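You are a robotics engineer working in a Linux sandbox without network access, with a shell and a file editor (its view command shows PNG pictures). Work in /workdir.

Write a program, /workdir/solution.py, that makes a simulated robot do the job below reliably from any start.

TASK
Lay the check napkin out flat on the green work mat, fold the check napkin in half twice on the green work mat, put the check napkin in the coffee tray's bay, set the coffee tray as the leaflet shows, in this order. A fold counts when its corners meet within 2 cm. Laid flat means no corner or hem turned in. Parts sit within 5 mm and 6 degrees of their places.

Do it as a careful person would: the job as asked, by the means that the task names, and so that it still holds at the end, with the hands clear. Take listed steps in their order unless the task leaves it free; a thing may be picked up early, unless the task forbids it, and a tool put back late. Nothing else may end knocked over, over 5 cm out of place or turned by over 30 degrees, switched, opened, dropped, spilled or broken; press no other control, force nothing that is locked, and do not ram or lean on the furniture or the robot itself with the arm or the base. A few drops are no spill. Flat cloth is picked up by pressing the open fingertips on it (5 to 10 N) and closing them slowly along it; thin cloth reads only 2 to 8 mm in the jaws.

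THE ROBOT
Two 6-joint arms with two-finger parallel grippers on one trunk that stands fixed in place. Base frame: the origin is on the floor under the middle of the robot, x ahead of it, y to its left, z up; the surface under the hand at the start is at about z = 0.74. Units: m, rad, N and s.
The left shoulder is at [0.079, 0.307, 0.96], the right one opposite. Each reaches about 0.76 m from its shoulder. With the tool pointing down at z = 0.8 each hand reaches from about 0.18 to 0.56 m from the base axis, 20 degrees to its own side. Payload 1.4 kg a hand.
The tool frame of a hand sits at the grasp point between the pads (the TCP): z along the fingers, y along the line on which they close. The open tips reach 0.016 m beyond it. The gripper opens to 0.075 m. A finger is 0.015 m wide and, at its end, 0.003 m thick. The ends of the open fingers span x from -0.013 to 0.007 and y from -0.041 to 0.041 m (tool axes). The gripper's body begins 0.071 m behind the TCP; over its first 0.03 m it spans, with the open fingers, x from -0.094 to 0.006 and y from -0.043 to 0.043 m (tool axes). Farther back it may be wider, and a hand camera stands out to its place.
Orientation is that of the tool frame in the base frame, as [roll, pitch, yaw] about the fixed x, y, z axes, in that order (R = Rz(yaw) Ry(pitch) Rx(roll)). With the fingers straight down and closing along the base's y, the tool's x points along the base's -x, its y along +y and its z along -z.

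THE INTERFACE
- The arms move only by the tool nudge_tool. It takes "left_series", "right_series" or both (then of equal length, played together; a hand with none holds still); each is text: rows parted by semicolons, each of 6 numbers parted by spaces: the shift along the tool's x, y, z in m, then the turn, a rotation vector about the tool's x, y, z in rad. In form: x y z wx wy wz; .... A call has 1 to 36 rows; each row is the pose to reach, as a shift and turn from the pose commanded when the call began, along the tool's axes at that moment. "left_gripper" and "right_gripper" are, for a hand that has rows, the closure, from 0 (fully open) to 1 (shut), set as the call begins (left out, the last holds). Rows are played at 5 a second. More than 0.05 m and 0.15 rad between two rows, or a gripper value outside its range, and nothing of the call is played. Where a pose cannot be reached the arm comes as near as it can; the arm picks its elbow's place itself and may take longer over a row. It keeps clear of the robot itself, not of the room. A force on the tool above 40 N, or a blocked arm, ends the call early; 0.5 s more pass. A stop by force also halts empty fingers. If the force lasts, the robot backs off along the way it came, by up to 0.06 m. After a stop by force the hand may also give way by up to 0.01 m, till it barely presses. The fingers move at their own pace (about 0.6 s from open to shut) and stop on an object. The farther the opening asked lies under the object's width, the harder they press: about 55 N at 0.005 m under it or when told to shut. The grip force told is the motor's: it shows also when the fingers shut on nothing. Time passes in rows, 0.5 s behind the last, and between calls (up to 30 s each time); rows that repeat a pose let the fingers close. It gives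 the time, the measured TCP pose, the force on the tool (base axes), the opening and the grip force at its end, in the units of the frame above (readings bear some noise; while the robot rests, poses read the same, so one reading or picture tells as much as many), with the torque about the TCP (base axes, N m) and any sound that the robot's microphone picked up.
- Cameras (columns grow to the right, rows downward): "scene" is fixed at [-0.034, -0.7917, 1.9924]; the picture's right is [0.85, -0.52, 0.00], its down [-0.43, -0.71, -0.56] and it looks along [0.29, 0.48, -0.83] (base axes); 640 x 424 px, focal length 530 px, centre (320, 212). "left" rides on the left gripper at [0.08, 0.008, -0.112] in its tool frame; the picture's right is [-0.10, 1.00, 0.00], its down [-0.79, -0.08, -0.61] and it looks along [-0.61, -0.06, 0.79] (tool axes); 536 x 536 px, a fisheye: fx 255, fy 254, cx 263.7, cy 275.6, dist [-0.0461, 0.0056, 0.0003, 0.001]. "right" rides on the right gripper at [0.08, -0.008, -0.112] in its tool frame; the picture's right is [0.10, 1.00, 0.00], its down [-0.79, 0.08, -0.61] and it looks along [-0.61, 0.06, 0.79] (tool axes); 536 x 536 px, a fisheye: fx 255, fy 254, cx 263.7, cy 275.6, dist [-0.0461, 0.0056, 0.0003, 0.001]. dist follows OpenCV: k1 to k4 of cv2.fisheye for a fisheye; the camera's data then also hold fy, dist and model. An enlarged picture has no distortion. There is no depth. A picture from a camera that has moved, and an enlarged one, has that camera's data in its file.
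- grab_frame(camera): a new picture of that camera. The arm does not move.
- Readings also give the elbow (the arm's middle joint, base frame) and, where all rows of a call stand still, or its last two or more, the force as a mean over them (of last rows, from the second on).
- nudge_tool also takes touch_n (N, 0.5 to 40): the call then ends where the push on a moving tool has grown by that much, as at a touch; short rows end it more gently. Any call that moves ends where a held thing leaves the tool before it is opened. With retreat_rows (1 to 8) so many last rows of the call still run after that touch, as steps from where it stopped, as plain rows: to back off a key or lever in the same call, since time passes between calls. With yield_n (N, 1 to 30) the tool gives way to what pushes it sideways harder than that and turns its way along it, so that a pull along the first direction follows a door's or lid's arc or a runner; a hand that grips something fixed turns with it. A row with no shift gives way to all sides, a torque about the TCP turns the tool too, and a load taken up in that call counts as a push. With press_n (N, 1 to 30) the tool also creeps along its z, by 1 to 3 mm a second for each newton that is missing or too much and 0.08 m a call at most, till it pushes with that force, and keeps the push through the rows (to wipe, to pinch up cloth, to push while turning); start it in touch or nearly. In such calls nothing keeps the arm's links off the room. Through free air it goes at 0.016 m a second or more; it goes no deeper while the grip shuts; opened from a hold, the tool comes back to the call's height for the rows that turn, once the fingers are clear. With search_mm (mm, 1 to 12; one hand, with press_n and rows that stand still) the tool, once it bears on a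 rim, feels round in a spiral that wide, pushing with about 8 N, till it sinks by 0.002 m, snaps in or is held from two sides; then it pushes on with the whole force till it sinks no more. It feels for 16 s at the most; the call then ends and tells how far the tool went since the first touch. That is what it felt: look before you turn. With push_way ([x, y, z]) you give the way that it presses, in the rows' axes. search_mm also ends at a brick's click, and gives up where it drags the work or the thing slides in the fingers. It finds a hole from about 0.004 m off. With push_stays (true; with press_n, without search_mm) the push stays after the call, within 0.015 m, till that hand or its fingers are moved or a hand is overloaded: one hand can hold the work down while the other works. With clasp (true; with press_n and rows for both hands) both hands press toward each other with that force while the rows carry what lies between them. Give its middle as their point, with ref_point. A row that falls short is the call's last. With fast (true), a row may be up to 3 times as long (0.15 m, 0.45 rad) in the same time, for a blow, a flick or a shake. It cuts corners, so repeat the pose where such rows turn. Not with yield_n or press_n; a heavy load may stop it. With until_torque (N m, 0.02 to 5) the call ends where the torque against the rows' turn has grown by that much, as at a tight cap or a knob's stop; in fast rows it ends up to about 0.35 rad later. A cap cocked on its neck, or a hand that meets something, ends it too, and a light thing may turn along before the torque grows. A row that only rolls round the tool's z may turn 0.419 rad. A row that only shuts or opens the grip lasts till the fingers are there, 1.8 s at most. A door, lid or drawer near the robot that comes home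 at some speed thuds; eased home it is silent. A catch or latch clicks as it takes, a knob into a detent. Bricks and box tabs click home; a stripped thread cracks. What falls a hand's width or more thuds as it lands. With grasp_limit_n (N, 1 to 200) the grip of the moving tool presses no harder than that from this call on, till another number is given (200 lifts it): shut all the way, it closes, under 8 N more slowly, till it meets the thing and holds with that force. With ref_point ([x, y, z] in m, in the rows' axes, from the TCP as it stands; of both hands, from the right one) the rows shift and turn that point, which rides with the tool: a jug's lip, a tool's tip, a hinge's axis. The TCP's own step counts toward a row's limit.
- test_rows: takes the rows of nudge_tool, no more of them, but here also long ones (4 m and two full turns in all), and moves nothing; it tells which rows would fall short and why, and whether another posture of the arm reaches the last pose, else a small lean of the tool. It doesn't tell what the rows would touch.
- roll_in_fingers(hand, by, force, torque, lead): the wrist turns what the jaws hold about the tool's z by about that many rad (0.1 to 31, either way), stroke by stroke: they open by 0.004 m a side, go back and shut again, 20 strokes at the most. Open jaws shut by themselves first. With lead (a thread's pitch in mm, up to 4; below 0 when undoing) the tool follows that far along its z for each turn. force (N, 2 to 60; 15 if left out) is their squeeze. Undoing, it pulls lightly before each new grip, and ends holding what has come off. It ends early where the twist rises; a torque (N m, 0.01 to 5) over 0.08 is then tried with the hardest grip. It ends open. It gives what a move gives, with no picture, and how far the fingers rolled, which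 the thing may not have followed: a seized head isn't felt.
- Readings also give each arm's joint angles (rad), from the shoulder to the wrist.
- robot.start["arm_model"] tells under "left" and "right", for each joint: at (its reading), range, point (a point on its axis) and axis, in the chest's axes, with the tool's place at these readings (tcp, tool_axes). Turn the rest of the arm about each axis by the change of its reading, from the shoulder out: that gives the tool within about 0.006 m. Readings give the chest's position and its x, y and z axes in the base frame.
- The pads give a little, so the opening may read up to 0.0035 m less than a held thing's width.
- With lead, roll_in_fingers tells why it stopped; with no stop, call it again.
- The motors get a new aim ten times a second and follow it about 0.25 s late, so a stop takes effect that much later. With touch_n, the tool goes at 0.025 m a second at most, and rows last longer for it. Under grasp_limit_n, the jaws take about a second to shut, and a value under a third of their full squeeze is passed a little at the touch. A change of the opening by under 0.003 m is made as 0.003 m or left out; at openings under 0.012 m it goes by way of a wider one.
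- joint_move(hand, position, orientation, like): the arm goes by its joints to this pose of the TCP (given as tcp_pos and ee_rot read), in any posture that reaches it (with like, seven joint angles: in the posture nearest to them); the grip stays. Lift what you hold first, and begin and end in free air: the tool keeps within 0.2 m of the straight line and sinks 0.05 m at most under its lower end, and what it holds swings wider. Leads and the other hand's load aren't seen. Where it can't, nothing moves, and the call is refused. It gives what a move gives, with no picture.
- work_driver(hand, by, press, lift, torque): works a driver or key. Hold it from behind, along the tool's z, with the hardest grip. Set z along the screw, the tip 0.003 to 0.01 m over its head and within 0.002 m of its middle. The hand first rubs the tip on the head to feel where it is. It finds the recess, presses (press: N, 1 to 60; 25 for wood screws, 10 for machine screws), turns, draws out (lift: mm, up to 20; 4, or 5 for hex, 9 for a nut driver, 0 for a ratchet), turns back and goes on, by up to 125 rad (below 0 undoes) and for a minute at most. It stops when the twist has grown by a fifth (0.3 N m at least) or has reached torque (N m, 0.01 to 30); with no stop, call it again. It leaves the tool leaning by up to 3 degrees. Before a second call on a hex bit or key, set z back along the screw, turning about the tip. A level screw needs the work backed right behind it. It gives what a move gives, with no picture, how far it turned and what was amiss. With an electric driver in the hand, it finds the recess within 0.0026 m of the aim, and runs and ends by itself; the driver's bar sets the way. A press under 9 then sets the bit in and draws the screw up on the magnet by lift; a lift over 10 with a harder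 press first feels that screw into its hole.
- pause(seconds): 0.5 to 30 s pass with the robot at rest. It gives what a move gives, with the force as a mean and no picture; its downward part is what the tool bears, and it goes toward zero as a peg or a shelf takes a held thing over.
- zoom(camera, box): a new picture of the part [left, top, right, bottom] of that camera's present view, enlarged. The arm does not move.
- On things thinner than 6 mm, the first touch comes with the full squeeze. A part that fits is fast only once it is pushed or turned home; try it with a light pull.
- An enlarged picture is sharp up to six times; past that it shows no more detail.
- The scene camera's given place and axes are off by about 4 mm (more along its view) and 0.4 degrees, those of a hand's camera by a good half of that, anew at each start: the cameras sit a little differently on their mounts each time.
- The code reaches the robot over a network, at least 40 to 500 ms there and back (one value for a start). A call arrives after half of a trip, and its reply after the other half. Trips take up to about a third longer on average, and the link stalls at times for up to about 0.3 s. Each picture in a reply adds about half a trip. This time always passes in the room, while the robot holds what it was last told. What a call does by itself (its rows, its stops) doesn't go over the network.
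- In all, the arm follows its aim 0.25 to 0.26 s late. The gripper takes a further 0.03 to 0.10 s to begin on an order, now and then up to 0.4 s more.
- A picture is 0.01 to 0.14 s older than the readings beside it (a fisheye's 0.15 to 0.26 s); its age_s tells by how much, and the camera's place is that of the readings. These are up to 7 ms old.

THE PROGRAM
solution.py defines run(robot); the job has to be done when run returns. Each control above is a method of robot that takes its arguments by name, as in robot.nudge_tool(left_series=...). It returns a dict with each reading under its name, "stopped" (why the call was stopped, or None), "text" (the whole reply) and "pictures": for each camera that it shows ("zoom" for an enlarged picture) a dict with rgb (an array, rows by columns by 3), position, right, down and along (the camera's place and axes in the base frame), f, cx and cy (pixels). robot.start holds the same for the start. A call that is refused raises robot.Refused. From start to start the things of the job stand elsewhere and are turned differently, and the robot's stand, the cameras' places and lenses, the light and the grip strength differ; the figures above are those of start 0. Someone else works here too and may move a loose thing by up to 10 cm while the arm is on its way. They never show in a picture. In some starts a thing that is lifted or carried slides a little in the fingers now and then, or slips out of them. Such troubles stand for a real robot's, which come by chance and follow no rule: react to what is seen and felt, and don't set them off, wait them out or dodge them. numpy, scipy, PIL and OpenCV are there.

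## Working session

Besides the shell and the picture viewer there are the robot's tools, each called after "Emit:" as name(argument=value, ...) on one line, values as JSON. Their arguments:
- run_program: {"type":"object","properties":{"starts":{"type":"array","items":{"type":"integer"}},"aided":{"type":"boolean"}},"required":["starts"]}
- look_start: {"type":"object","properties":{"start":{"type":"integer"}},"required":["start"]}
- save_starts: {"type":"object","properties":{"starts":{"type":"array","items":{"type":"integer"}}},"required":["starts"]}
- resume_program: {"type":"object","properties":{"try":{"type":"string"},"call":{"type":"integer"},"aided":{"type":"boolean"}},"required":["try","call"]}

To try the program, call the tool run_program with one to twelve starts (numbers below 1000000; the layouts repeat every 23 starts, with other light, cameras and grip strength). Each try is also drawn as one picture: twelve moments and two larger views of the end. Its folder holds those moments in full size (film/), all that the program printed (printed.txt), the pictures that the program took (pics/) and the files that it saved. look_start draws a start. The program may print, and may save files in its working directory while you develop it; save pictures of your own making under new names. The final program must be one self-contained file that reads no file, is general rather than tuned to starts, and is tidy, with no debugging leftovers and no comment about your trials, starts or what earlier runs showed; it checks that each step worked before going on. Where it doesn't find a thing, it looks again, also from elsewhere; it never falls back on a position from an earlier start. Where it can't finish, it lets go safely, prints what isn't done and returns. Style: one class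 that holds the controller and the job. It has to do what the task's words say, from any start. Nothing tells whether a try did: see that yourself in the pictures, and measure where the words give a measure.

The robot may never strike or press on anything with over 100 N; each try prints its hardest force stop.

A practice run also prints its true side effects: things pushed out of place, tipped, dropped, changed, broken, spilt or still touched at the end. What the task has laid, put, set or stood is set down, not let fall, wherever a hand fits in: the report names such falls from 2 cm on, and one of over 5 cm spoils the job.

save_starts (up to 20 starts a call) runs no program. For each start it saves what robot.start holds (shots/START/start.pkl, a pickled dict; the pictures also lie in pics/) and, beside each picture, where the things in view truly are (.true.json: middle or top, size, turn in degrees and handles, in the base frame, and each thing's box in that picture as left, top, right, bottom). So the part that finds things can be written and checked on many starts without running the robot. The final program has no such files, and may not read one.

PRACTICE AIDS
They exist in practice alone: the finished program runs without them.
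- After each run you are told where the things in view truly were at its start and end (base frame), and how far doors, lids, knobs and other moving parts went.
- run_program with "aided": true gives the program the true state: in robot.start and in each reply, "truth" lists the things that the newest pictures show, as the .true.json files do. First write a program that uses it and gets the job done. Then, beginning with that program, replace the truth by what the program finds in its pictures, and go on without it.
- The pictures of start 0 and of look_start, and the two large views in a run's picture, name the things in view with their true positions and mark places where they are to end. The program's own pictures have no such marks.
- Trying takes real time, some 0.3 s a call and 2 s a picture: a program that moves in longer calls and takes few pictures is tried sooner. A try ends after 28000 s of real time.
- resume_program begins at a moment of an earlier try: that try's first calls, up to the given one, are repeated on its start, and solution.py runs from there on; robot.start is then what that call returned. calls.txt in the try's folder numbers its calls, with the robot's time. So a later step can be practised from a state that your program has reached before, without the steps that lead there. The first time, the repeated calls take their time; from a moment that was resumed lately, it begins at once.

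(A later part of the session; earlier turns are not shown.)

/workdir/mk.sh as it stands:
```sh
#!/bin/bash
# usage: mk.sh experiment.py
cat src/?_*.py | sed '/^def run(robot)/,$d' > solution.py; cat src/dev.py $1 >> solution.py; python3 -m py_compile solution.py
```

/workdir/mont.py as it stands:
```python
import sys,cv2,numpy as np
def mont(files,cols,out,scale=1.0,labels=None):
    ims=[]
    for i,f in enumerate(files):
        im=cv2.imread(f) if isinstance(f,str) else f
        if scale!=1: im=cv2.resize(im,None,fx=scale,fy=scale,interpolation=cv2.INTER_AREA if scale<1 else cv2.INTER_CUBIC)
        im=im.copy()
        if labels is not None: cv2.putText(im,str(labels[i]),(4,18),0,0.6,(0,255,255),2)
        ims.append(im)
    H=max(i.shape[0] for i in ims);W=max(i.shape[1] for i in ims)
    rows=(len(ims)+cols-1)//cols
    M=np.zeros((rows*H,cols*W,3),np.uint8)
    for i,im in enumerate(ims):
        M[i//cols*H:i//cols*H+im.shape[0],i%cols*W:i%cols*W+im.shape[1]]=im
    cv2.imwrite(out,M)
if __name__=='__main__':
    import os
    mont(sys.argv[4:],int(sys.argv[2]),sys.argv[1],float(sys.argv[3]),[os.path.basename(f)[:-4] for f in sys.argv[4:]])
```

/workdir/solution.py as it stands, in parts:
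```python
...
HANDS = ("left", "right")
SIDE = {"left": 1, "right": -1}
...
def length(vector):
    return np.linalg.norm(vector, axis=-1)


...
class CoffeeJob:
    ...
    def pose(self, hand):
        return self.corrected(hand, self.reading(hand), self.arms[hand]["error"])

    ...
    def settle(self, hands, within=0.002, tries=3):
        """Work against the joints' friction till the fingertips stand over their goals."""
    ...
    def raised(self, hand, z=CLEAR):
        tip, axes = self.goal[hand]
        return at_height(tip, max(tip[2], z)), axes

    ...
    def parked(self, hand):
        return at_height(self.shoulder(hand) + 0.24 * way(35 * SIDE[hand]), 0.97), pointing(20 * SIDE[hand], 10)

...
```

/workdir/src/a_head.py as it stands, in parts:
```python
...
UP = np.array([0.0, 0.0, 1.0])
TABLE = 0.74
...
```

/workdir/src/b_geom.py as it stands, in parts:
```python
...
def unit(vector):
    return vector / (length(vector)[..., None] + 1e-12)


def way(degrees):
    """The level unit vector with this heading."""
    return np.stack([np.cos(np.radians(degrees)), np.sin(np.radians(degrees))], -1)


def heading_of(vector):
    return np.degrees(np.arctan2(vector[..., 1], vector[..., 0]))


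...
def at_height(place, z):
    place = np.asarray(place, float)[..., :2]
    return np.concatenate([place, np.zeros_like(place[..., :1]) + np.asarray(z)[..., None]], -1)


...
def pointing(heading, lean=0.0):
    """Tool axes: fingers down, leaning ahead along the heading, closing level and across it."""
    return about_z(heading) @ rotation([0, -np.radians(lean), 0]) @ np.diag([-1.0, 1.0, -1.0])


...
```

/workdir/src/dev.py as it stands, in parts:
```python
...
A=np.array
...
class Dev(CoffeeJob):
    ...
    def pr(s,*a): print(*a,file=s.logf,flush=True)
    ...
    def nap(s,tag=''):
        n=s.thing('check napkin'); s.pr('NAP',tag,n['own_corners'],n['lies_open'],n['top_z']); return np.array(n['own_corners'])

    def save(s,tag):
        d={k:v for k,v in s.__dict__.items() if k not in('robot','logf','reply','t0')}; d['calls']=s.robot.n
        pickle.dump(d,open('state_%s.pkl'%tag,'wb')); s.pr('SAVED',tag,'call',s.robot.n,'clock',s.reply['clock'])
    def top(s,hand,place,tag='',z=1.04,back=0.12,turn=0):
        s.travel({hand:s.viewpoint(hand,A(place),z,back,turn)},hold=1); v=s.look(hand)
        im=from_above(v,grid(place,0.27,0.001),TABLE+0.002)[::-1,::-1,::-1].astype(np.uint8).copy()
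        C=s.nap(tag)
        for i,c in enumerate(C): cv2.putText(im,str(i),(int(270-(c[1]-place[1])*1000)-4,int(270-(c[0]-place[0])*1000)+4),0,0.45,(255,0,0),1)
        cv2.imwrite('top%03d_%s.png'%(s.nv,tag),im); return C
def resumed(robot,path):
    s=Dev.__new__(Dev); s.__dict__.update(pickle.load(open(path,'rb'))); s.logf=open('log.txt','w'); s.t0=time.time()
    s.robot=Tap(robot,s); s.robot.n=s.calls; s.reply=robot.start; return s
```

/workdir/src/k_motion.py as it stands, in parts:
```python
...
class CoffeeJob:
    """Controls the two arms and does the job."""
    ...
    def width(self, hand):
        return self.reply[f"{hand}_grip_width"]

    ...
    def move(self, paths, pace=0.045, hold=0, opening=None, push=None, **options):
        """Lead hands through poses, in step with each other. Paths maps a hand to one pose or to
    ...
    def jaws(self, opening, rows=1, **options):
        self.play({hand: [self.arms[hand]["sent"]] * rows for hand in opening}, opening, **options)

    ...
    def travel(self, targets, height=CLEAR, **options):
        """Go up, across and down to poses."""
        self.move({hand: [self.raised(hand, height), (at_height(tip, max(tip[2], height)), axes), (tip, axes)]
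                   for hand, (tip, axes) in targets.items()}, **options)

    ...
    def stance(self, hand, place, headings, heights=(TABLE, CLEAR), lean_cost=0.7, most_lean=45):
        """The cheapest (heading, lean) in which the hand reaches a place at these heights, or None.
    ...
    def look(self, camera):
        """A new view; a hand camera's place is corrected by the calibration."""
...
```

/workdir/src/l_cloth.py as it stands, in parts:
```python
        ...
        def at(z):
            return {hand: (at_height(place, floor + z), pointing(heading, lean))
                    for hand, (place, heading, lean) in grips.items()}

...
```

```bash
cd /workdir && sed -n '/SAVED heap/,$p' runs/009_start19/log.txt | cut -c1-150; grep -E "HOLD|GRIP|jaws<pinch" runs/009_start{0,11,14,5}/log.txt | cut -c10-170; python3 mont.py v/a.png 3 0.7 runs/009_start{0,11,19,5}/top*.png
```

```text
SAVED heap call 22 clock 39.8
GRIP left [0.514 0.144] -107 (np.float64(-106.94532337737915), 0)
GRIP right [ 0.416 -0.086] 46 (np.float64(46.0), 0)
  pinch<run c23 t 45.6 77 l [0.513 0.144 0.769] err [-1. -0. -1.] F [1.4, -0.3, 0.8] w 0.0304 0.0
  pinch<run c23 t 45.6 77 r [ 0.415 -0.087  0.77 ] err [-1. -1. -0.] F [1.0, 1.4, -0.2] w 0.0296 0.0
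  pinch<run c24 t 47.2 85 l [0.511 0.143 0.74 ] err [-3. -0. -3.] F [0.9, -0.7, 10.1] w 0.0304 0.1
  pinch<run c24 t 47.2 85 r [ 0.416 -0.087  0.745] err [-0. -1.  2.] F [-1.8, -0.9, 8.9] w 0.0296 0.0
  jaws<pinch c25 t 50.1 100 l [0.509 0.145 0.739] err [-5.  1. -4.] F [-1.7, 0.8, 8.6] w 0.0018 28.2
  jaws<pinch c25 t 50.1 100 r [ 0.419 -0.09   0.745] err [ 3. -4.  2.] F [-1.2, -0.6, 10.2] w 0.0016 30.1
  pinch<run c26 t 51.3 107 l [0.511 0.145 0.754] err [-3.  1. -6.] F [-0.5, -0.3, -1.0] w 0.0018 28.3
  pinch<run c26 t 51.3 107 r [ 0.412 -0.092  0.755] err [-4. -6. -5.] F [-1.1, -1.3, -0.1] w 0.0016 29.9
HOLD ['left', 'right']
  run<<module> c27 t 55.5 128 l [0.507 0.161 1.034] err [-0.  1. -6.] F [1.6, 0.7, 0.5] w 0.0018 28.1
  run<<module> c27 t 55.5 128 r [ 0.508 -0.12   1.036] err [ 0.  0. -4.] F [0.9, 0.8, -0.1] w 0.0016 30.2
  taut<run c28 t 56.8 132 l [0.509 0.19  1.037] err [ 1. -0. -3.] F [2.2, -0.4, 1.1] w 0.0018 28.8
  taut<run c28 t 56.8 132 r [ 0.507 -0.15   1.039] err [-0.  0. -1.] F [2.8, 1.2, 1.5] w 0.0016 30.0
SPAN 0.340 0.340
  taut<run c29 t 57.9 137 l [0.508 0.2   1.037] err [ 0.  0. -3.] F [0.9, -0.7, 0.4] w 0.0018 28.3
  taut<run c29 t 57.9 137 r [ 0.508 -0.16   1.039] err [ 0.  0. -1.] F [2.6, 1.0, 2.3] w 0.0016 30.5
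SPAN 0.360 0.360
  taut<run c30 t 58.9 140 l [0.507 0.209 1.037] err [-0. -1. -3.] F [3.0, -1.3, 1.1] w 0.0018 28.7
  taut<run c30 t 58.9 140 r [ 0.506 -0.168  1.041] err [-1.  2.  1.] F [-3.5, -0.6, -3.5] w 0.0016 30.2
SPAN 0.380 0.376
  taut<run c31 t 59.9 143 l [0.508 0.214 1.039] err [ 0. -6. -1.] F [-3.8, -0.5, -2.8] w 0.0018 28.9
  taut<run c31 t 59.9 143 r [ 0.508 -0.175  1.034] err [ 1.  5. -6.] F [4.6, 2.2, 2.2] w 0.0016 30.4
SPAN 0.400 0.389
  taut<run c32 t 61.2 147 l [0.506 0.221 1.033] err [-1. -9. -7.] F [2.0, -2.7, 2.4] w 0.0018 29.2
  taut<run c32 t 61.2 147 r [ 0.508 -0.18   1.039] err [ 0. 10. -1.] F [4.2, 4.1, 2.0] w 0.0016 29.3
SPAN 0.420 0.401
  taut<run c33 t 62.2 151 l [0.506 0.226 1.035] err [ -1. -14.  -5.] F [3.5, -2.4, 2.2] w 0.0018 28.5
  taut<run c33 t 62.2 151 r [ 0.508 -0.186  1.038] err [ 1. 14. -2.] F [4.4, 3.7, 3.1] w 0.0016 30.0
SPAN 0.440 0.412
NAP hang [[0.491, 0.236, 1.038], [0.516, 0.027, 0.803], [0.491, -0.208, 0.942], [0.517, -0.024, 0.935]] 0.12 1.067
  lay<run c34 t 64.3 159 l [0.635 0.215 0.996] err [-3. -6. -4.] F [1.0, -0.9, 0.9] w 0.0018 28.4
  lay<run c34 t 64.3 159 r [ 0.634 -0.175  0.998] err [-4.  6. -2.] F [-0.4, 0.1, 1.1] w 0.0016 30.3
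  lay<run c35 t 68.1 174 l [0.309 0.217 0.749] err [ 2. -4.  1.] F [1.8, -1.2, -1.1] w 0.0018 28.0
  lay<run c35 t 68.1 174 r [ 0.311 -0.176  0.749] err [3. 5. 1.] F [2.0, 1.7, -1.2] w 0.0016 29.8
  jaws<run c36 t 69.3 180 r [ 0.308 -0.178  0.749] err [1. 3. 1.] F [2.1, 0.1, -0.3] w 0.0396 0.1
  top<run c37 t 72.3 189 r [ 0.353 -0.058  1.036] err [-2. -1. -4.] F [-0.8, -1.6, -1.3] w 0.0396 0.0
  view 10 right top
NAP tri [[0.293, 0.233, 0.755], [0.551, 0.051, 0.748], [0.375, -0.221, 0.741], [0.436, -0.012, 0.742]] 0.62 0.772
SAVED tri call 38 clock 72.3
GRIP right [0.531 0.047] -168 (np.float64(11.715559534507804), 30)
  pinch<run c39 t 75.9 203 r [0.532 0.048 0.77 ] err [ 0.  1. -0.] F [2.6, 1.8, 1.3] w 0.0304 0.0
  pinch<run c40 t 77.6 208 r [0.53  0.047 0.745] err [-2. -0.  2.] F [-3.3, -2.9, 9.3] w 0.0304 0.1
  jaws<pinch c41 t 83.8 226 r [0.53  0.048 0.745] err [-1.  1.  2.] F [-0.7, -0.5, 9.3] w 0.0 11.2
  pinch<run c42 t 85.2 231 r [0.526 0.044 0.751] err [-5. -3. -9.] F [-1.5, -0.6, -0.8] w 0.0 10.7
HOLD []
  run<<module> c43 t 89.5 244 l [0.506 0.14  1.097] err [-1. -0. -3.] F [-0.5, -0.1, -0.3] w 0.0018 28.2
  run<<module> c43 t 89.5 244 r [ 0.508 -0.1    1.099] err [ 0.  0. -1.] F [2.3, 1.1, 2.9] w 0.0 11.4
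  taut<run c44 t 90.5 247 l [0.507 0.155 1.094] err [-0. -0. -6.] F [3.3, -1.8, 2.4] w 0.0018 28.3
  taut<run c44 t 90.5 247 r [ 0.508 -0.115  1.102] err [ 0. -0.  2.] F [0.7, -0.3, 0.9] w 0.0 10.9
SPAN 0.270 0.270
  taut<run c45 t 91.6 250 l [0.506 0.166 1.097] err [-1.  1. -3.] F [3.7, -0.8, 2.9] w 0.0018 28.6
  taut<run c45 t 91.6 250 r [ 0.51  -0.124  1.097] err [ 2.  1. -3.] F [3.0, 1.1, 3.5] w 0.0 11.3
SPAN 0.290 0.290
  taut<run c46 t 92.7 253 l [0.506 0.175 1.097] err [-1.  0. -3.] F [3.1, -1.0, 2.5] w 0.0018 28.5
  taut<run c46 t 92.7 253 r [ 0.508 -0.135  1.101] err [ 0. -0.  1.] F [1.8, 0.2, 1.1] w 0.0 10.9
SPAN 0.310 0.311
  taut<run c47 t 93.7 255 l [0.507 0.186 1.097] err [-0.  1. -3.] F [1.5, -0.6, 1.1] w 0.0018 28.6
  taut<run c47 t 93.7 255 r [ 0.508 -0.145  1.098] err [ 0.  0. -2.] F [3.1, 0.4, 2.4] w 0.0 10.9
SPAN 0.330 0.331
  taut<run c48 t 94.7 258 l [0.508 0.195 1.098] err [ 1.  0. -2.] F [2.1, 0.6, 1.4] w 0.0018 27.6
  taut<run c48 t 94.7 258 r [ 0.508 -0.155  1.1  ] err [0. 0. 0.] F [3.2, 0.4, 2.7] w 0.0 11.1
SPAN 0.350 0.350
  taut<run c49 t 95.9 262 l [0.507 0.205 1.097] err [-1.  0. -3.] F [1.4, -0.2, 1.7] w 0.0018 28.5
  taut<run c49 t 95.9 262 r [ 0.508 -0.166  1.099] err [ 0. -1. -1.] F [3.2, 1.7, 2.8] w 0.0 10.9
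SPAN 0.370 0.371
  taut<run c50 t 97.0 265 l [0.506 0.215 1.097] err [-1.  0. -3.] F [4.3, -2.8, 2.5] w 0.0018 28.7
  taut<run c50 t 97.0 265 r [ 0.509 -0.175  1.099] err [ 1. -0. -1.] F [1.0, 2.1, 1.7] w 0.0 11.1
SPAN 0.390 0.391
  taut<run c51 t 98.3 268 l [0.507 0.225 1.097] err [-1.  0. -3.] F [3.3, -1.0, 1.6] w 0.0018 28.6
  taut<run c51 t 98.3 268 r [ 0.508 -0.186  1.098] err [ 0. -1. -2.] F [-3.5, -0.7, -2.7] w 0.0 11.1
SPAN 0.410 0.411
  taut<run c52 t 99.3 272 l [0.508 0.236 1.097] err [ 1.  1. -3.] F [0.8, -0.9, 0.4] w 0.0018 28.6
  taut<run c52 t 99.3 272 r [ 0.509 -0.196  1.095] err [ 1. -1. -5.] F [1.7, 1.3, 2.0] w 0.0 10.9
SPAN 0.430 0.432
  taut<run c53 t 100.4 275 l [0.507 0.245 1.097] err [-0.  0. -3.] F [3.4, -0.6, 1.7] w 0.0018 28.5
  taut<run c53 t 100.4 275 r [ 0.508 -0.204  1.097] err [ 1.  1. -3.] F [1.5, 1.0, 1.0] w 0.0 11.4
SPAN 0.450 0.450
  taut<run c54 t 101.5 278 l [0.508 0.255 1.097] err [ 0.  0. -3.] F [0.5, -1.0, -0.4] w 0.0018 27.8
  taut<run c54 t 101.5 278 r [ 0.508 -0.215  1.1  ] err [0. 0. 0.] F [2.4, 1.1, 2.7] w 0.0 11.2
SPAN 0.470 0.470
  taut<run c55 t 102.5 281 l [0.509 0.265 1.098] err [ 1.  0. -2.] F [1.4, 0.3, 1.4] w 0.0018 29.3
  taut<run c55 t 102.5 281 r [ 0.508 -0.226  1.098] err [ 1. -1. -2.] F [3.0, 1.6, 2.7] w 0.0 11.2
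SPAN 0.490 0.491
NAP hang2 [[0.492, 0.276, 1.098], [0.529, 0.283, 0.81], [0.474, 0.214, 0.741], [0.565, 0.201, 0.867]] 0.09 1.124
  view 11 scene run
  lay<run c57 t 105.0 288 l [0.666 0.265 1.068] err [-1. -0. -2.] F [-0.4, -0.1, 1.1] w 0.0018 28.3
  lay<run c57 t 105.0 288 r [ 0.667 -0.226  1.069] err [-1. -0. -1.] F [0.5, 0.0, 0.4] w 0.0 10.7
  lay<run c58 t 109.5 304 l [0.317 0.266 0.754] err [10.  1.  6.] F [1.0, -0.1, 4.5] w 0.0018 28.5
  lay<run c58 t 109.5 304 r [ 0.307 -0.225  0.748] err [-0.  0.  0.] F [0.6, -0.1, -0.4] w 0.0 11.4
  jaws<run c59 t 110.7 308 r [ 0.307 -0.225  0.749] err [-1.  0.  1.] F [1.8, 0.1, -0.1] w 0.04 0.1
  jaws<run c59 t 110.7 308 l [0.313 0.266 0.752] err [6. 1. 4.] F [0.7, 0.5, 0.5] w 0.0398 0.1
  run<<module> c60 t 114.1 312 l [0.257 0.438 0.968] err [ 0.  0. -2.] F [-1.2, -1.4, -0.5] w 0.0398 0.1
  top<run c61 t 117.1 314 r [ 0.362 -0.054  1.038] err [-2.  1. -2.] F [-2.2, -1.5, -1.3] w 0.04 0.0
  view 12 right top
NAP flat [[0.3, 0.281, 0.754], [0.619, 0.277, 0.764], [0.525, 0.212, 0.74], [0.569, 0.168, 0.741]] 0.33 0.778
SAVED flat call 62 clock 117.1
start0/log.txt:GRIP left [0.514 0.044] -107 (np.float64(-106.94532337737915), 10)
start0/log.txt:GRIP right [ 0.416 -0.186] 46 (np.float64(46.0), 0)
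start0/log.txt:  jaws<pinch c25 t 45.1 88 l [0.508 0.046 0.738] err [-6.  2. -5.] F [1.4, -1.0, 9.8] w 0.0014 32.6
start0/log.txt:  jaws<pinch c25 t 45.1 88 r [ 0.416 -0.189  0.74 ] err [-0. -2. -3.] F [-0.6, 0.5, 8.7] w 0.0072 33.1
start0/log.txt:HOLD ['left', 'right']
start0/log.txt:GRIP right [ 0.515 -0.061] -177 (np.float64(3.2210402155004942), 10)
start0/log.txt:  jaws<pinch c42 t 74.4 208 r [ 0.515 -0.061  0.743] err [-0.  0. -0.] F [0.9, 1.6, 10.5] w 0.0 22.1
start0/log.txt:HOLD []
start11/log.txt:GRIP left [0.514 0.244] -107 (np.float64(-106.94532337737915), 0)
start11/log.txt:GRIP right [0.416 0.014] 46 (np.float64(46.0), 10)
start11/log.txt:  jaws<pinch c25 t 52.0 99 l [0.504 0.244 0.739] err [-10.   0.  -4.] F [-0.3, -0.3, 8.5] w 0.0021 31.0
start11/log.txt:  jaws<pinch c25 t 52.0 99 r [0.419 0.012 0.749] err [ 2. -2.  6.] F [0.4, -0.5, 11.4] w 0.0072 28.8
start11/log.txt:HOLD ['left', 'right']
start11/log.txt:GRIP right [0.494 0.011] 176 (np.float64(-3.953680155224447), 25)
start11/log.txt:  jaws<pinch c41 t 86.7 238 r [0.495 0.014 0.745] err [1. 3. 2.] F [-1.4, 0.6, 10.5] w 0.0 16.3
start11/log.txt:HOLD []
start14/log.txt:GRIP left [0.564 0.144] -107 (np.float64(-91.94532337737911), 35)
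start14/log.txt:GRIP right [ 0.466 -0.086] 46 (np.float64(46.0), 0)
start14/log.txt:  jaws<pinch c25 t 45.8 89 l [0.558 0.144 0.746] err [-6.  0.  3.] F [0.0, 0.7, 10.9] w 0.0015 31.2
start14/log.txt:  jaws<pinch c25 t 45.8 89 r [ 0.463 -0.087  0.736] err [-4. -0. -7.] F [1.1, 1.6, 7.4] w 0.0019 29.2
start14/log.txt:HOLD ['left', 'right']
start5/log.txt:GRIP left [0.464 0.244] -107 (np.float64(-106.94532337737913), 0)
start5/log.txt:GRIP right [0.366 0.014] 46 (np.float64(46.0), 0)
start5/log.txt:  jaws<pinch c25 t 46.3 97 l [0.457 0.245 0.741] err [-7.  1. -2.] F [-1.2, 0.2, 9.0] w 0.0019 28.0
start5/log.txt:  jaws<pinch c25 t 46.3 97 r [0.368 0.012 0.744] err [ 2. -2.  1.] F [-0.5, 1.0, 10.1] w 0.0024 27.1
start5/log.txt:HOLD ['left', 'right']
start5/log.txt:GRIP right [0.476 0.022] -180 (np.float64(0.11574889205613204), 20)
start5/log.txt:  jaws<pinch c41 t 76.4 220 r [0.476 0.023 0.743] err [ 0.  1. -0.] F [0.8, 0.0, 10.2] w 0.0 14.0
start5/log.txt:HOLD []
```

View /workdir/v/a.png

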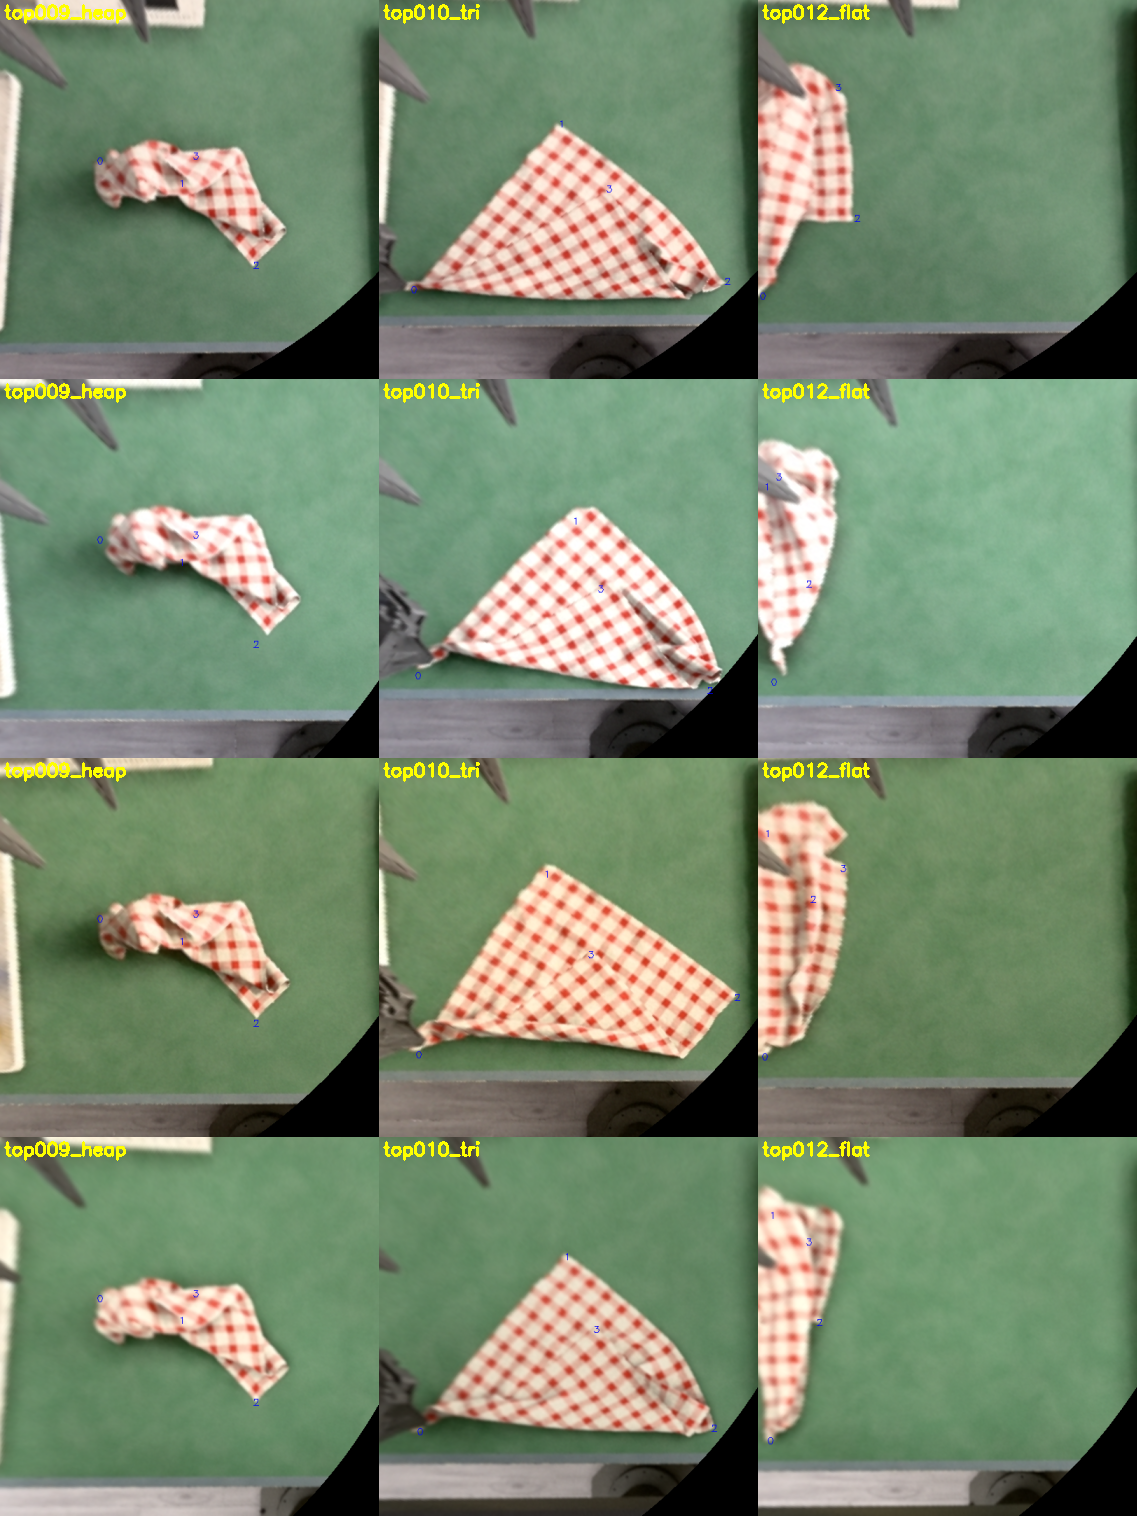

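```bash
cd /workdir && sed -n '36,42p' runs/009_start19/calls.txt | cut -c1-200; ls runs/009_start19; cat > e4.py <<'E'

def run(robot):
    j=resumed(robot,'/workdir/runs/009_start19/state_tri.pkl'); h='right'; ims=[]
    def snap(t):
        v=CoffeeJob.look(j,h); im=cv2.resize(v['rgb'][150:330,170:350,::-1],None,fx=1.6,fy=1.6); cv2.putText(im,t,(3,14),0,.5,(255,255,0),1); ims.append(im)
    for k,kind,op,ins,press,lim in [(2,'ridge',.03,.02,7,30),(2,'ridge',.04,.025,7,200),(2,'scoop',.04,.012,7,30),(2,'scoop',.04,.012,7,200),(1,'ridge',.05,.032,7,30),(1,'scoop',.05,.015,7,30)]:
        C=j.nap(); d=unit(unit(C[(k+1)%4]-C[k])[:2]+unit(C[(k+3)%4]-C[k])[:2])
        if k==2: d=way(heading_of(C[1]-C[2])+45)
        if k==1: d=unit(((C[0]+C[2])/2-C[k])[:2])
        place=C[k][:2]+ins*d; a=heading_of(d)
        hs=[(a,0),(a+180,0)] if kind=='ridge' else [(a+90,0),(a-90,0)]
        hs+=[(b+s*m,c+m) for b,c in hs for s in(1,-1) for m in(15,30,45)]
        st=j.stance(h,place,hs); at=lambda z:{h:(at_height(place,TABLE+z),pointing(*st))}
        j.travel(at(0.03),opening={h:op}); j.move(at(0.003),pace=0.015,push={h:-press*UP}); snap('%s %g %g %g'%(kind,op,ins,lim))
        j.jaws({h:0},rows=2,grasp_limit_n=lim); snap('w %g'%j.width(h)); j.pr('RES',k,kind,op,ins,press,lim,np.round(st),round(a),j.width(h),j.reply[h+'_grip_force'])
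        try: j.move(at(0.03),pace=0.015)
        except Trouble: pass
        snap('w %g'%j.width(h)); j.nap('up')
        j.move(at(0.006),pace=0.015); j.jaws({h:op}); j.move(at(0.04)); snap('rel')
    M=np.vstack([np.hstack(ims[i:i+4]) for i in range(0,len(ims),4)]); cv2.imwrite('m.png',M)
E
./mk.sh e4.py
```

```text
36 69.3 s nudge_tool
37 72.3 s nudge_tool
38 72.5 s grab_frame
39 75.9 s nudge_tool
40 77.6 s nudge_tool
41 83.8 s nudge_tool
42 85.2 s nudge_tool
calls.txt
film
film.png
log.txt
pics
printed.txt
solution.py
state_flat.pkl
state_heap.pkl
state_tri.pkl
top009_heap.png
top010_tri.png
top012_flat.png
view001.pkl
view002.pkl
view003.pkl
view004.pkl
view005.pkl
view006.pkl
view007.pkl
view008.pkl
view009.pkl
view010.pkl
view011.pkl
view012.pkl
```

Emit:
resume_program(try="009_start19", call=38, aided=true)

```text
start 19: the program ran to its end; ended at 163 s after 66 calls; force stops 0; side effects: ct napkin is still touched; picture: runs/010_start19/film.png
truly, at the start (base frame, m): check napkin middle [0.481, 0.035, 0.763], its own corners [[0.52, 0.163, 0.743], [0.489, 0.046, 0.74], [0.372, -0.06, 0.741], [0.527, 0.026, 0.751]], 20% lying open; coffee tray's bay top [0.449, -0.318, 0.746], turned -87.0 degrees; coffee tray middle [0.544, -0.313, 0.75], turned -87.0 degrees; blue coffee beaker middle [0.341, 0.409, 0.771], turned -86.0 degrees; blue coffee beaker middle [0.431, 0.329, 0.771], turned -86.0 degrees; cream pourer middle [0.516, 0.335, 0.778], turned -86.0 degrees; small tumbler middle [0.511, 0.42, 0.782], turned -86.0 degrees; small tumbler middle [0.601, 0.34, 0.782], turned -86.0 degrees; yellow sugar pot middle [0.426, 0.414, 0.77], turned -86.0 degrees; sugar pot lid middle [0.347, 0.324, 0.759], turned -86.0 degrees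; crockery tray middle [0.471, 0.375, 0.746], turned -86.0 degrees
truly, at the end (base frame, m): check napkin middle [0.378, 0.018, 0.744], its own corners [[0.296, 0.232, 0.756], [0.529, 0.049, 0.741], [0.366, -0.205, 0.741], [0.44, -0.007, 0.743]], 60% lying open; green work mat top [0.52, 0.05, 0.74], turned 0.0 degrees; coffee tray's bay top [0.403, -0.396, 0.746], turned -89.0 degrees; coffee tray middle [0.498, -0.394, 0.75], turned -89.0 degrees; blue coffee beaker middle [0.341, 0.409, 0.771], turned -86.0 degrees; blue coffee beaker middle [0.431, 0.329, 0.771], turned -86.0 degrees; cream pourer middle [0.516, 0.335, 0.778], turned -86.0 degrees; small tumbler middle [0.511, 0.42, 0.782], turned -86.0 degrees; small tumbler middle [0.601, 0.34, 0.782], turned -86.0 degrees; yellow sugar pot middle [0.426, 0.414, 0.77], turned -86.0 degrees; sugar pot lid middle [0.347, 0.324, 0.759], turned -86.0 degrees; crockery tray middle [0.471, 0.375, 0.746], turned -86.0 degrees; coffee tray leaflet middle [0.817, 0.218, 0.873], turned -87.0 degrees
```

```bash
cd /workdir && cut -c1-160 runs/010_start19/log.txt | grep -E "RES|NAP|jaws"; ls runs/010_start19
```

```text
NAP  [[0.293, 0.233, 0.755], [0.551, 0.051, 0.748], [0.375, -0.221, 0.741], [0.436, -0.012, 0.742]] 0.62 0.772
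  jaws<run c42 t 81.0 22 r [ 0.37  -0.202  0.742] err [-1. -1. -1.] F [0.2, 0.3, 10.5] w 0.0018 29.8
RES 2 ridge 0.03 0.02 7 30 [102.   0.] 102 0.0018 29.8
NAP up [[0.293, 0.233, 0.755], [0.546, 0.045, 0.748], [0.376, -0.222, 0.771], [0.433, -0.013, 0.746]] 0.59 0.778
  jaws<run c47 t 85.6 38 r [ 0.369 -0.204  0.745] err [-2. -2. -1.] F [-0.1, 0.6, 0.0] w 0.0298 0.1
NAP  [[0.293, 0.233, 0.755], [0.547, 0.046, 0.748], [0.369, -0.222, 0.742], [0.433, -0.012, 0.744]] 0.61 0.772
  jaws<run c53 t 92.6 57 r [ 0.369 -0.195  0.741] err [ 5.  2. -2.] F [0.6, 0.1, 8.1] w 0.0018 59.7
RES 2 ridge 0.04 0.025 7 200 [101.   0.] 101 0.0018 59.7
NAP up [[0.293, 0.233, 0.755], [0.54, 0.037, 0.748], [0.361, -0.222, 0.778], [0.425, -0.017, 0.747]] 0.56 0.786
  jaws<run c58 t 97.2 73 r [ 0.364 -0.199  0.745] err [-0. -1. -1.] F [-0.7, -0.1, 0.8] w 0.0398 0.0
NAP  [[0.293, 0.233, 0.755], [0.54, 0.037, 0.748], [0.352, -0.224, 0.743], [0.425, -0.016, 0.746]] 0.6 0.772
  jaws<run c64 t 108.3 106 r [ 0.348 -0.209  0.744] err [-2.  3.  1.] F [-0.8, 1.1, 11.1] w 0.0016 30.8
RES 2 scoop 0.04 0.012 7 30 [9. 0.] 99 0.0016 30.8
NAP up [[0.293, 0.233, 0.755], [0.539, 0.036, 0.748], [0.358, -0.206, 0.766], [0.426, -0.018, 0.746]] 0.56 0.774
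  jaws<run c69 t 113.0 125 r [ 0.349 -0.214  0.745] err [-1. -2. -1.] F [0.1, -1.7, 3.8] w 0.0396 0.1
NAP  [[0.293, 0.233, 0.755], [0.539, 0.037, 0.748], [0.353, -0.214, 0.741], [0.426, -0.014, 0.745]] 0.59 0.772
  jaws<run c75 t 120.4 148 r [ 0.349 -0.198  0.745] err [-2.  4.  2.] F [0.2, -0.9, 12.4] w 0.0016 58.8
RES 2 scoop 0.04 0.012 7 200 [8. 0.] 98 0.0016 58.8
NAP up [[0.293, 0.233, 0.756], [0.538, 0.035, 0.748], [0.353, -0.195, 0.765], [0.426, -0.016, 0.747]] 0.55 0.776
  jaws<run c80 t 124.8 164 r [ 0.351 -0.2    0.745] err [-1.  2. -1.] F [-0.4, -0.3, 3.0] w 0.0396 0.0
NAP  [[0.293, 0.233, 0.756], [0.539, 0.036, 0.748], [0.344, -0.205, 0.741], [0.426, -0.012, 0.744]] 0.59 0.772
  jaws<run c86 t 135.3 190 r [0.505 0.036 0.745] err [-2.  3.  2.] F [-1.5, 0.0, 9.5] w 0.0016 29.7
RES 1 ridge 0.05 0.032 7 30 [ 6. 25.] -174 0.0016 29.7
NAP up [[0.297, 0.232, 0.755], [0.536, 0.037, 0.747], [0.368, -0.206, 0.741], [0.433, -0.006, 0.749]] 0.54 0.773
  jaws<run c91 t 144.7 216 r [0.505 0.036 0.747] err [-2.  3.  1.] F [-2.2, -2.3, 0.9] w 0.0504 0.1
NAP  [[0.296, 0.232, 0.756], [0.543, 0.042, 0.748], [0.368, -0.205, 0.741], [0.436, -0.006, 0.745]] 0.59 0.773
  jaws<run c97 t 156.4 245 r [0.523 0.042 0.747] err [-5.  2.  4.] F [-1.5, -0.8, 10.2] w 0.002 30.2
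RES 1 scoop 0.05 0.015 7 30 [83. 35.] -172 0.002 30.2
NAP up [[0.296, 0.232, 0.756], [0.516, 0.044, 0.762], [0.366, -0.205, 0.741], [0.44, -0.008, 0.743]] 0.58 0.776
  jaws<run c102 t 161.4 260 r [0.527 0.042 0.749] err [-1.  2.  3.] F [-0.3, 1.2, 0.9] w 0.05 0.7
calls.txt
film
film.png
log.txt
m.png
pics
printed.txt
solution.py
```

View /workdir/runs/010_start19/m.png

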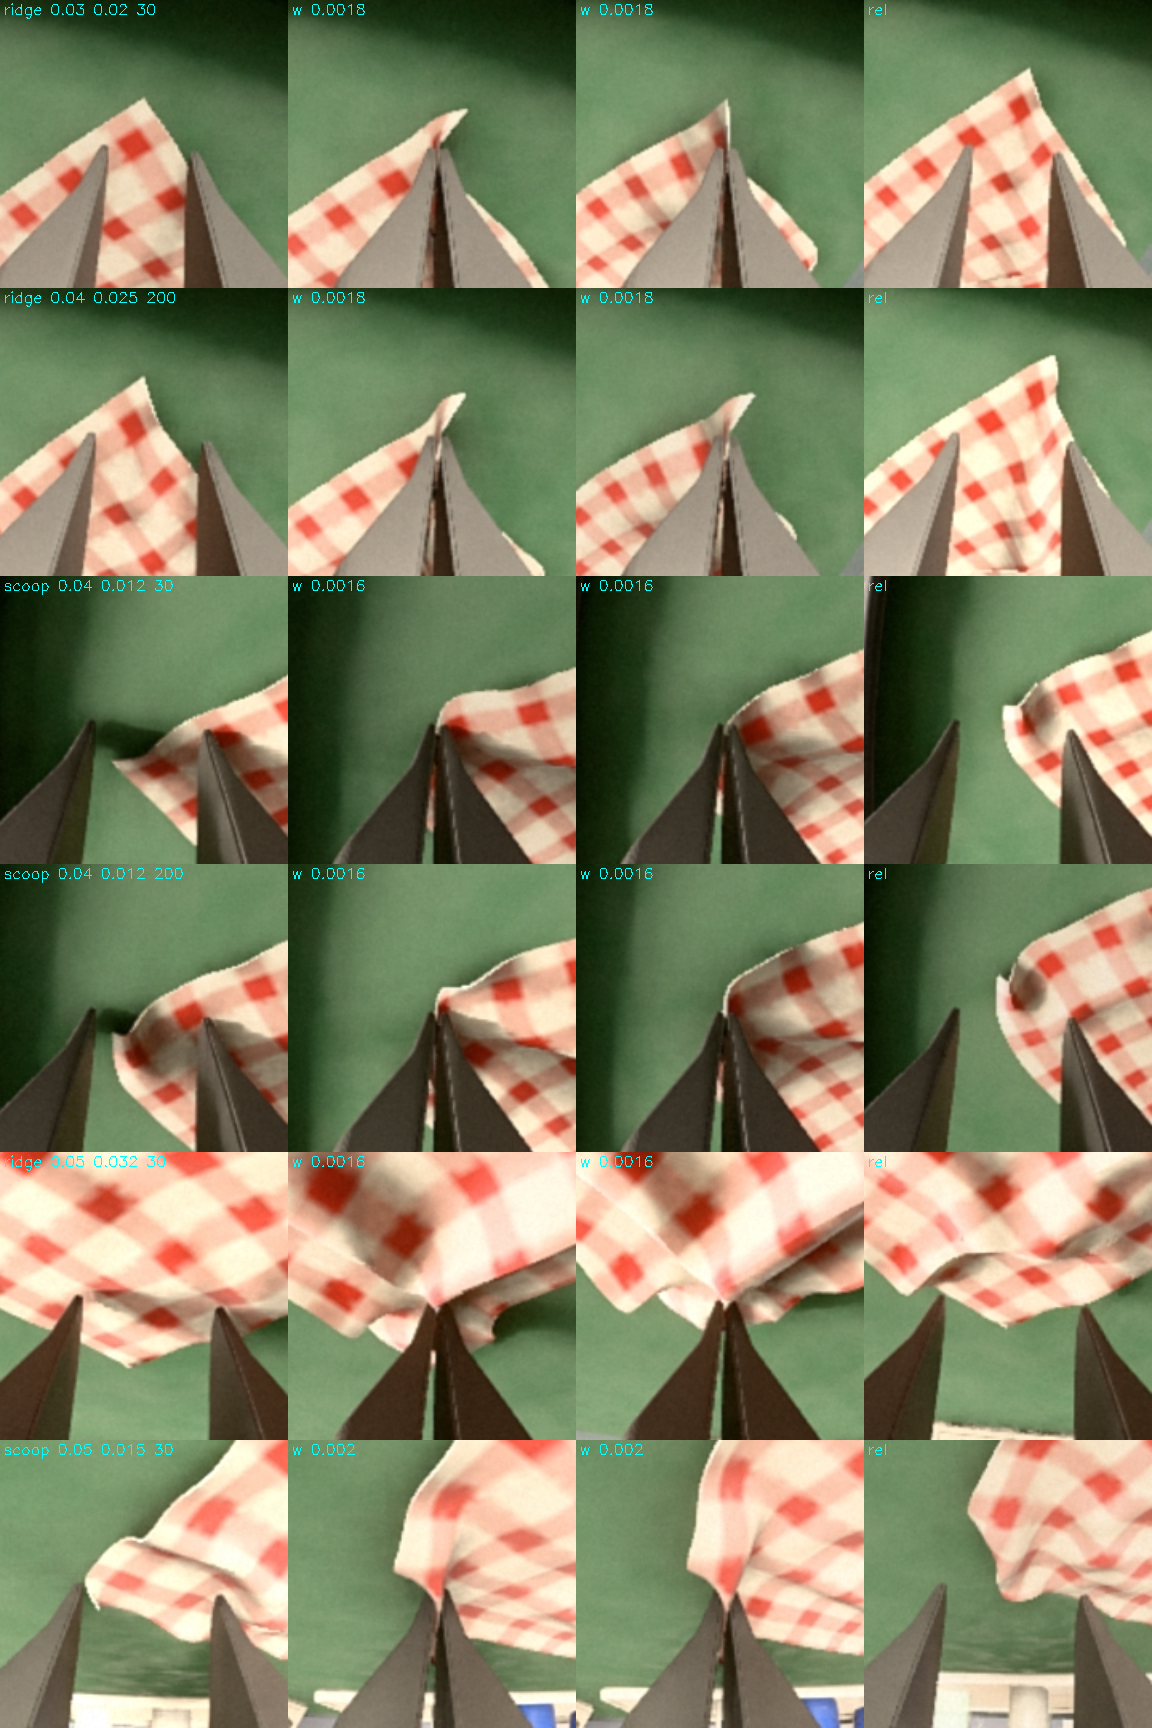

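```bash
cd /workdir
cat > src/l_cloth.py <<'E'

    # ------------------------------------------------------------ handling the napkin

    def holds_cloth(self, hand):
        return 0.0007 < self.width(hand) < 0.02

    def pinch(self, grips, opening=0.04, press=7.0, floor=TABLE):
        """Pinch up cloth; grips maps a hand to (place, heading, lean). Gives the hands that hold."""
        def at(z):
            return {hand: (at_height(place, floor + z), pointing(heading, lean))
                    for hand, (place, heading, lean) in grips.items()}

        self.travel(at(0.03), opening=dict.fromkeys(grips, opening))
        self.settle(grips, within=0.003, tries=1)
        self.move(at(0.003), pace=0.015, push=dict.fromkeys(grips, -press * UP))
        for limit in (30, 200):
            self.jaws(dict.fromkeys(grips, 0), grasp_limit_n=limit)
        self.move(at(0.012), pace=0.01)
        return [hand for hand in grips if self.holds_cloth(hand)]

    def span(self):
        return length(self.pose("left")[0] - self.pose("right")[0])
E
cat > ex.py <<'E'

def cgrip(j,hand,c,a,op=0.04,m=0.006):
    """corner c, inward bisector heading a"""
    hs=[(a+b+s*k,k*0.6) for b in(0,180) for s in(1,-1) for k in(0,15,30,45)]
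    st=j.stance(hand,c+0.027*way(a),hs); cl=way(st[0]+90)
    p=c+sum(way(a+s)*max(m+op/2*abs(cl@way(a+s)),0.01) for s in(45,-45))-0.003*way(st[0])
    j.pr('GRIP',hand,p.round(3),round(a),np.round(st)); return (p,*st)
def pair(mid,z,span,hd,along=90,lean=10):
    return {h:(at_height(A(mid)+SIDE[h]*span/2*way(along),z),pointing(hd[h],lean)) for h in HANDS}
def seq(j,P,**k): j.move({h:[p[h] for p in P] for h in HANDS},**k)
def taut(j,mid,z,start,hd,along=90):
    for w in np.arange(start,0.5,0.02):
        j.move(pair(mid,z,w,hd,along),pace=0.03); j.pr('SPAN %.3f %.3f'%(w,j.span()))
        if w-j.span()>0.012: break
    return j.span()
def lay(j,end,d,L,span,hd,along=90,drag=0.06,zend=0.006,lean=10,pace=0.03,start=True):
    end=A(end); d=way(d)
    P=[pair(end-s*d,TABLE+z,span,hd,along,lean) for s,z in[(L+drag,L+0.015),(L+drag-0.03,L-0.015),(L-0.03,L-0.04),(0.06,0.045),(0.015,0.015),(0,zend)]]
    if start: j.move(P[0],hold=3)
    seq(j,P[1:],pace=pace)
def release(j,op=0.04):
    j.jaws(dict.fromkeys(HANDS,op)); j.move({h:j.raised(h) for h in HANDS})
def show(j,place,tag):
    j.travel({'left':j.parked('left')}); C=j.top('right',place,tag); j.save(tag)
    j.pr('DIST',tag,[(a,b,round(float(length(C[a]-C[b])),3)) for a in range(4) for b in range(a)]); return C[:,:2]
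E
cat ex.py - > e5.py <<'E'
def run(robot):
    j=resumed(robot,'/workdir/runs/009_start19/state_tri.pkl'); xn,yc=j.xn,j.middle
    j.jaws({'left':0.04}); C=j.nap()[:,:2]; a=heading_of(C[2]-C[1])
    j.pr('HOLD',j.pinch({'left':cgrip(j,'left',C[1]+A([.008,0]),a-45),'right':cgrip(j,'right',C[2],a-135)}))
    hd={'left':35,'right':-35}
    j.travel(pair([xn+0.05,yc],1.09,0.25,hd),height=0.85)
    w=taut(j,[xn+0.05,yc],1.09,0.26,hd); j.look('scene'); j.nap('hang')
    lay(j,[xn+0.30,yc],0,0.30,w-0.004,hd); release(j)
    C=show(j,[xn+0.15,yc],'flat')
    ml=(C[1]+C[0])/2; mr=(C[2]+C[3])/2; al=heading_of(ml-mr)
    G={h:(m-SIDE[h]*0.016*way(al),al-90-90*SIDE[h],10) for h,m in(('left',ml),('right',mr))}
    G={h:(p,al+180 if h=='left' else al,l) for h,(p,_,l) in G.items()}
    j.pr('HOLD',j.pinch(G)); hd={h:G[h][1] for h in HANDS}; mid=(ml+mr)/2; w=length(G['left'][0]-G['right'][0])
    j.move(pair(mid,TABLE+0.18,w,hd,al),pace=0.025,hold=2); j.pr('SPAN',w,j.span()); j.look('scene'); j.nap('hang')
    lay(j,[xn,yc],180,0.155,w,{'left':-90,'right':90},drag=0.05,pace=0.025); release(j)
    C=show(j,[xn+0.1,yc],'fold1')
E
./mk.sh e5.py
```

```text
(no output)
```

Emit:
resume_program(try="009_start19", call=38, aided=true)

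```text
start 19: the program crashed; ended at 125 s after 27 calls; force stops 0; side effects: none; picture: runs/011_start19/film.png
truly, at the start (base frame, m): check napkin middle [0.481, 0.035, 0.763], its own corners [[0.52, 0.163, 0.743], [0.489, 0.046, 0.74], [0.372, -0.06, 0.741], [0.527, 0.026, 0.751]], 20% lying open; coffee tray's bay top [0.449, -0.318, 0.746], turned -87.0 degrees; coffee tray middle [0.544, -0.313, 0.75], turned -87.0 degrees; blue coffee beaker middle [0.341, 0.409, 0.771], turned -86.0 degrees; blue coffee beaker middle [0.431, 0.329, 0.771], turned -86.0 degrees; cream pourer middle [0.516, 0.335, 0.778], turned -86.0 degrees; small tumbler middle [0.511, 0.42, 0.782], turned -86.0 degrees; small tumbler middle [0.601, 0.34, 0.782], turned -86.0 degrees; yellow sugar pot middle [0.426, 0.414, 0.77], turned -86.0 degrees; sugar pot lid middle [0.347, 0.324, 0.759], turned -86.0 degrees; crockery tray middle [0.471, 0.375, 0.746], turned -86.0 degrees
truly, at the end (base frame, m): check napkin middle [0.441, -0.244, 0.756], its own corners [[0.358, -0.099, 0.742], [0.357, -0.308, 0.769], [0.586, -0.196, 0.751], [0.343, -0.215, 0.757]], 31% lying open; green work mat top [0.52, 0.05, 0.74], turned 0.0 degrees; coffee tray's bay top [0.403, -0.396, 0.746], turned -89.0 degrees; coffee tray middle [0.498, -0.394, 0.75], turned -89.0 degrees; blue coffee beaker middle [0.341, 0.409, 0.771], turned -86.0 degrees; blue coffee beaker middle [0.431, 0.329, 0.771], turned -86.0 degrees; cream pourer middle [0.516, 0.335, 0.778], turned -86.0 degrees; small tumbler middle [0.511, 0.42, 0.782], turned -86.0 degrees; small tumbler middle [0.601, 0.34, 0.782], turned -86.0 degrees; yellow sugar pot middle [0.426, 0.414, 0.77], turned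 -86.0 degrees; sugar pot lid middle [0.347, 0.324, 0.759], turned -86.0 degrees; crockery tray middle [0.471, 0.375, 0.746], turned -86.0 degrees
Traceback (most recent call last):
  File "solution.py", line 777, in run
    j.pr('HOLD',j.pinch(G)); hd={h:G[h][1] for h in HANDS}; mid=(ml+mr)/2; w=length(G['left'][0]-G['right'][0])
                ~~~~~~~^^^
  File "solution.py", line 673, in pinch
    self.travel(at(0.03), opening=dict.fromkeys(grips, opening))
    ~~~~~~~~~~~^^^^^^^^^^^^^^^^^^^^^^^^^^^^^^^^^^^^^^^^^^^^^^^^^
  File "solution.py", line 461, in travel
    self.move({hand: [self.raised(hand, height), (at_height(tip, max(tip[2], height)), axes), (tip, axes)]
    ~~~~~~~~~^^^^^^^^^^^^^^^^^^^^^^^^^^^^^^^^^^^^^^^^^^^^^^^^^^^^^^^^^^^^^^^^^^^^^^^^^^^^^^^^^^^^^^^^^^^^^
  File "solution.py", line 391, in move
    raise Trouble("a pose is out of reach")
<run_path>.Trouble: a pose is out of reach
```

```bash
cd /workdir && cut -c1-160 runs/011_start19/log.txt | grep -E "HOLD|GRIP|NAP|jaws|SPAN"
```

```text
  jaws<run c39 t 73.9 2 l [0.307 0.22  0.748] err [-1. -1. -0.] F [-0.2, 0.3, -0.1] w 0.0398 0.1
NAP  [[0.314, 0.238, 0.763], [0.551, 0.05, 0.748], [0.376, -0.221, 0.741], [0.436, -0.012, 0.742]] 0.63 0.766
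GRIP left [0.528 0.043] -168 [12. 20.]
GRIP right [ 0.371 -0.196] -258 [102.   0.]
  jaws<pinch c42 t 85.3 23 l [0.526 0.044 0.743] err [-2.  1. -0.] F [0.3, 0.5, 9.6] w 0.0 15.7
  jaws<pinch c42 t 85.3 23 r [ 0.371 -0.196  0.742] err [ 0.  0. -1.] F [-0.5, 0.9, 9.6] w 0.002 35.4
  jaws<pinch c43 t 86.4 26 l [0.526 0.044 0.743] err [-2.  1. -0.] F [0.1, 0.4, 9.1] w 0.0 16.4
  jaws<pinch c43 t 86.4 26 r [ 0.371 -0.196  0.742] err [ 0.  0. -1.] F [-0.5, 0.6, 9.9] w 0.002 34.6
HOLD ['right']
SPAN 0.260 0.260
SPAN 0.280 0.281
SPAN 0.300 0.302
SPAN 0.320 0.320
SPAN 0.340 0.342
SPAN 0.360 0.361
SPAN 0.380 0.382
SPAN 0.400 0.400
SPAN 0.420 0.420
SPAN 0.440 0.441
SPAN 0.460 0.460
SPAN 0.480 0.481
NAP hang [[0.357, -0.099, 0.741], [0.342, -0.286, 0.819], [0.324, -0.212, 1.081], [0.363, -0.208, 0.811]] 0.15 1.1
  jaws<release c61 t 115.4 114 l [0.611 0.259 0.747] err [4. 0. 1.] F [1.5, -0.6, -0.1] w 0.04 0.0
  jaws<release c61 t 115.4 114 r [ 0.614 -0.218  0.748] err [7. 1. 2.] F [0.9, -0.1, 1.7] w 0.04 0.0
NAP flat [[0.358, -0.099, 0.742], [0.357, -0.308, 0.769], [0.586, -0.196, 0.751], [0.343, -0.215, 0.757]] 0.31 0.774
```

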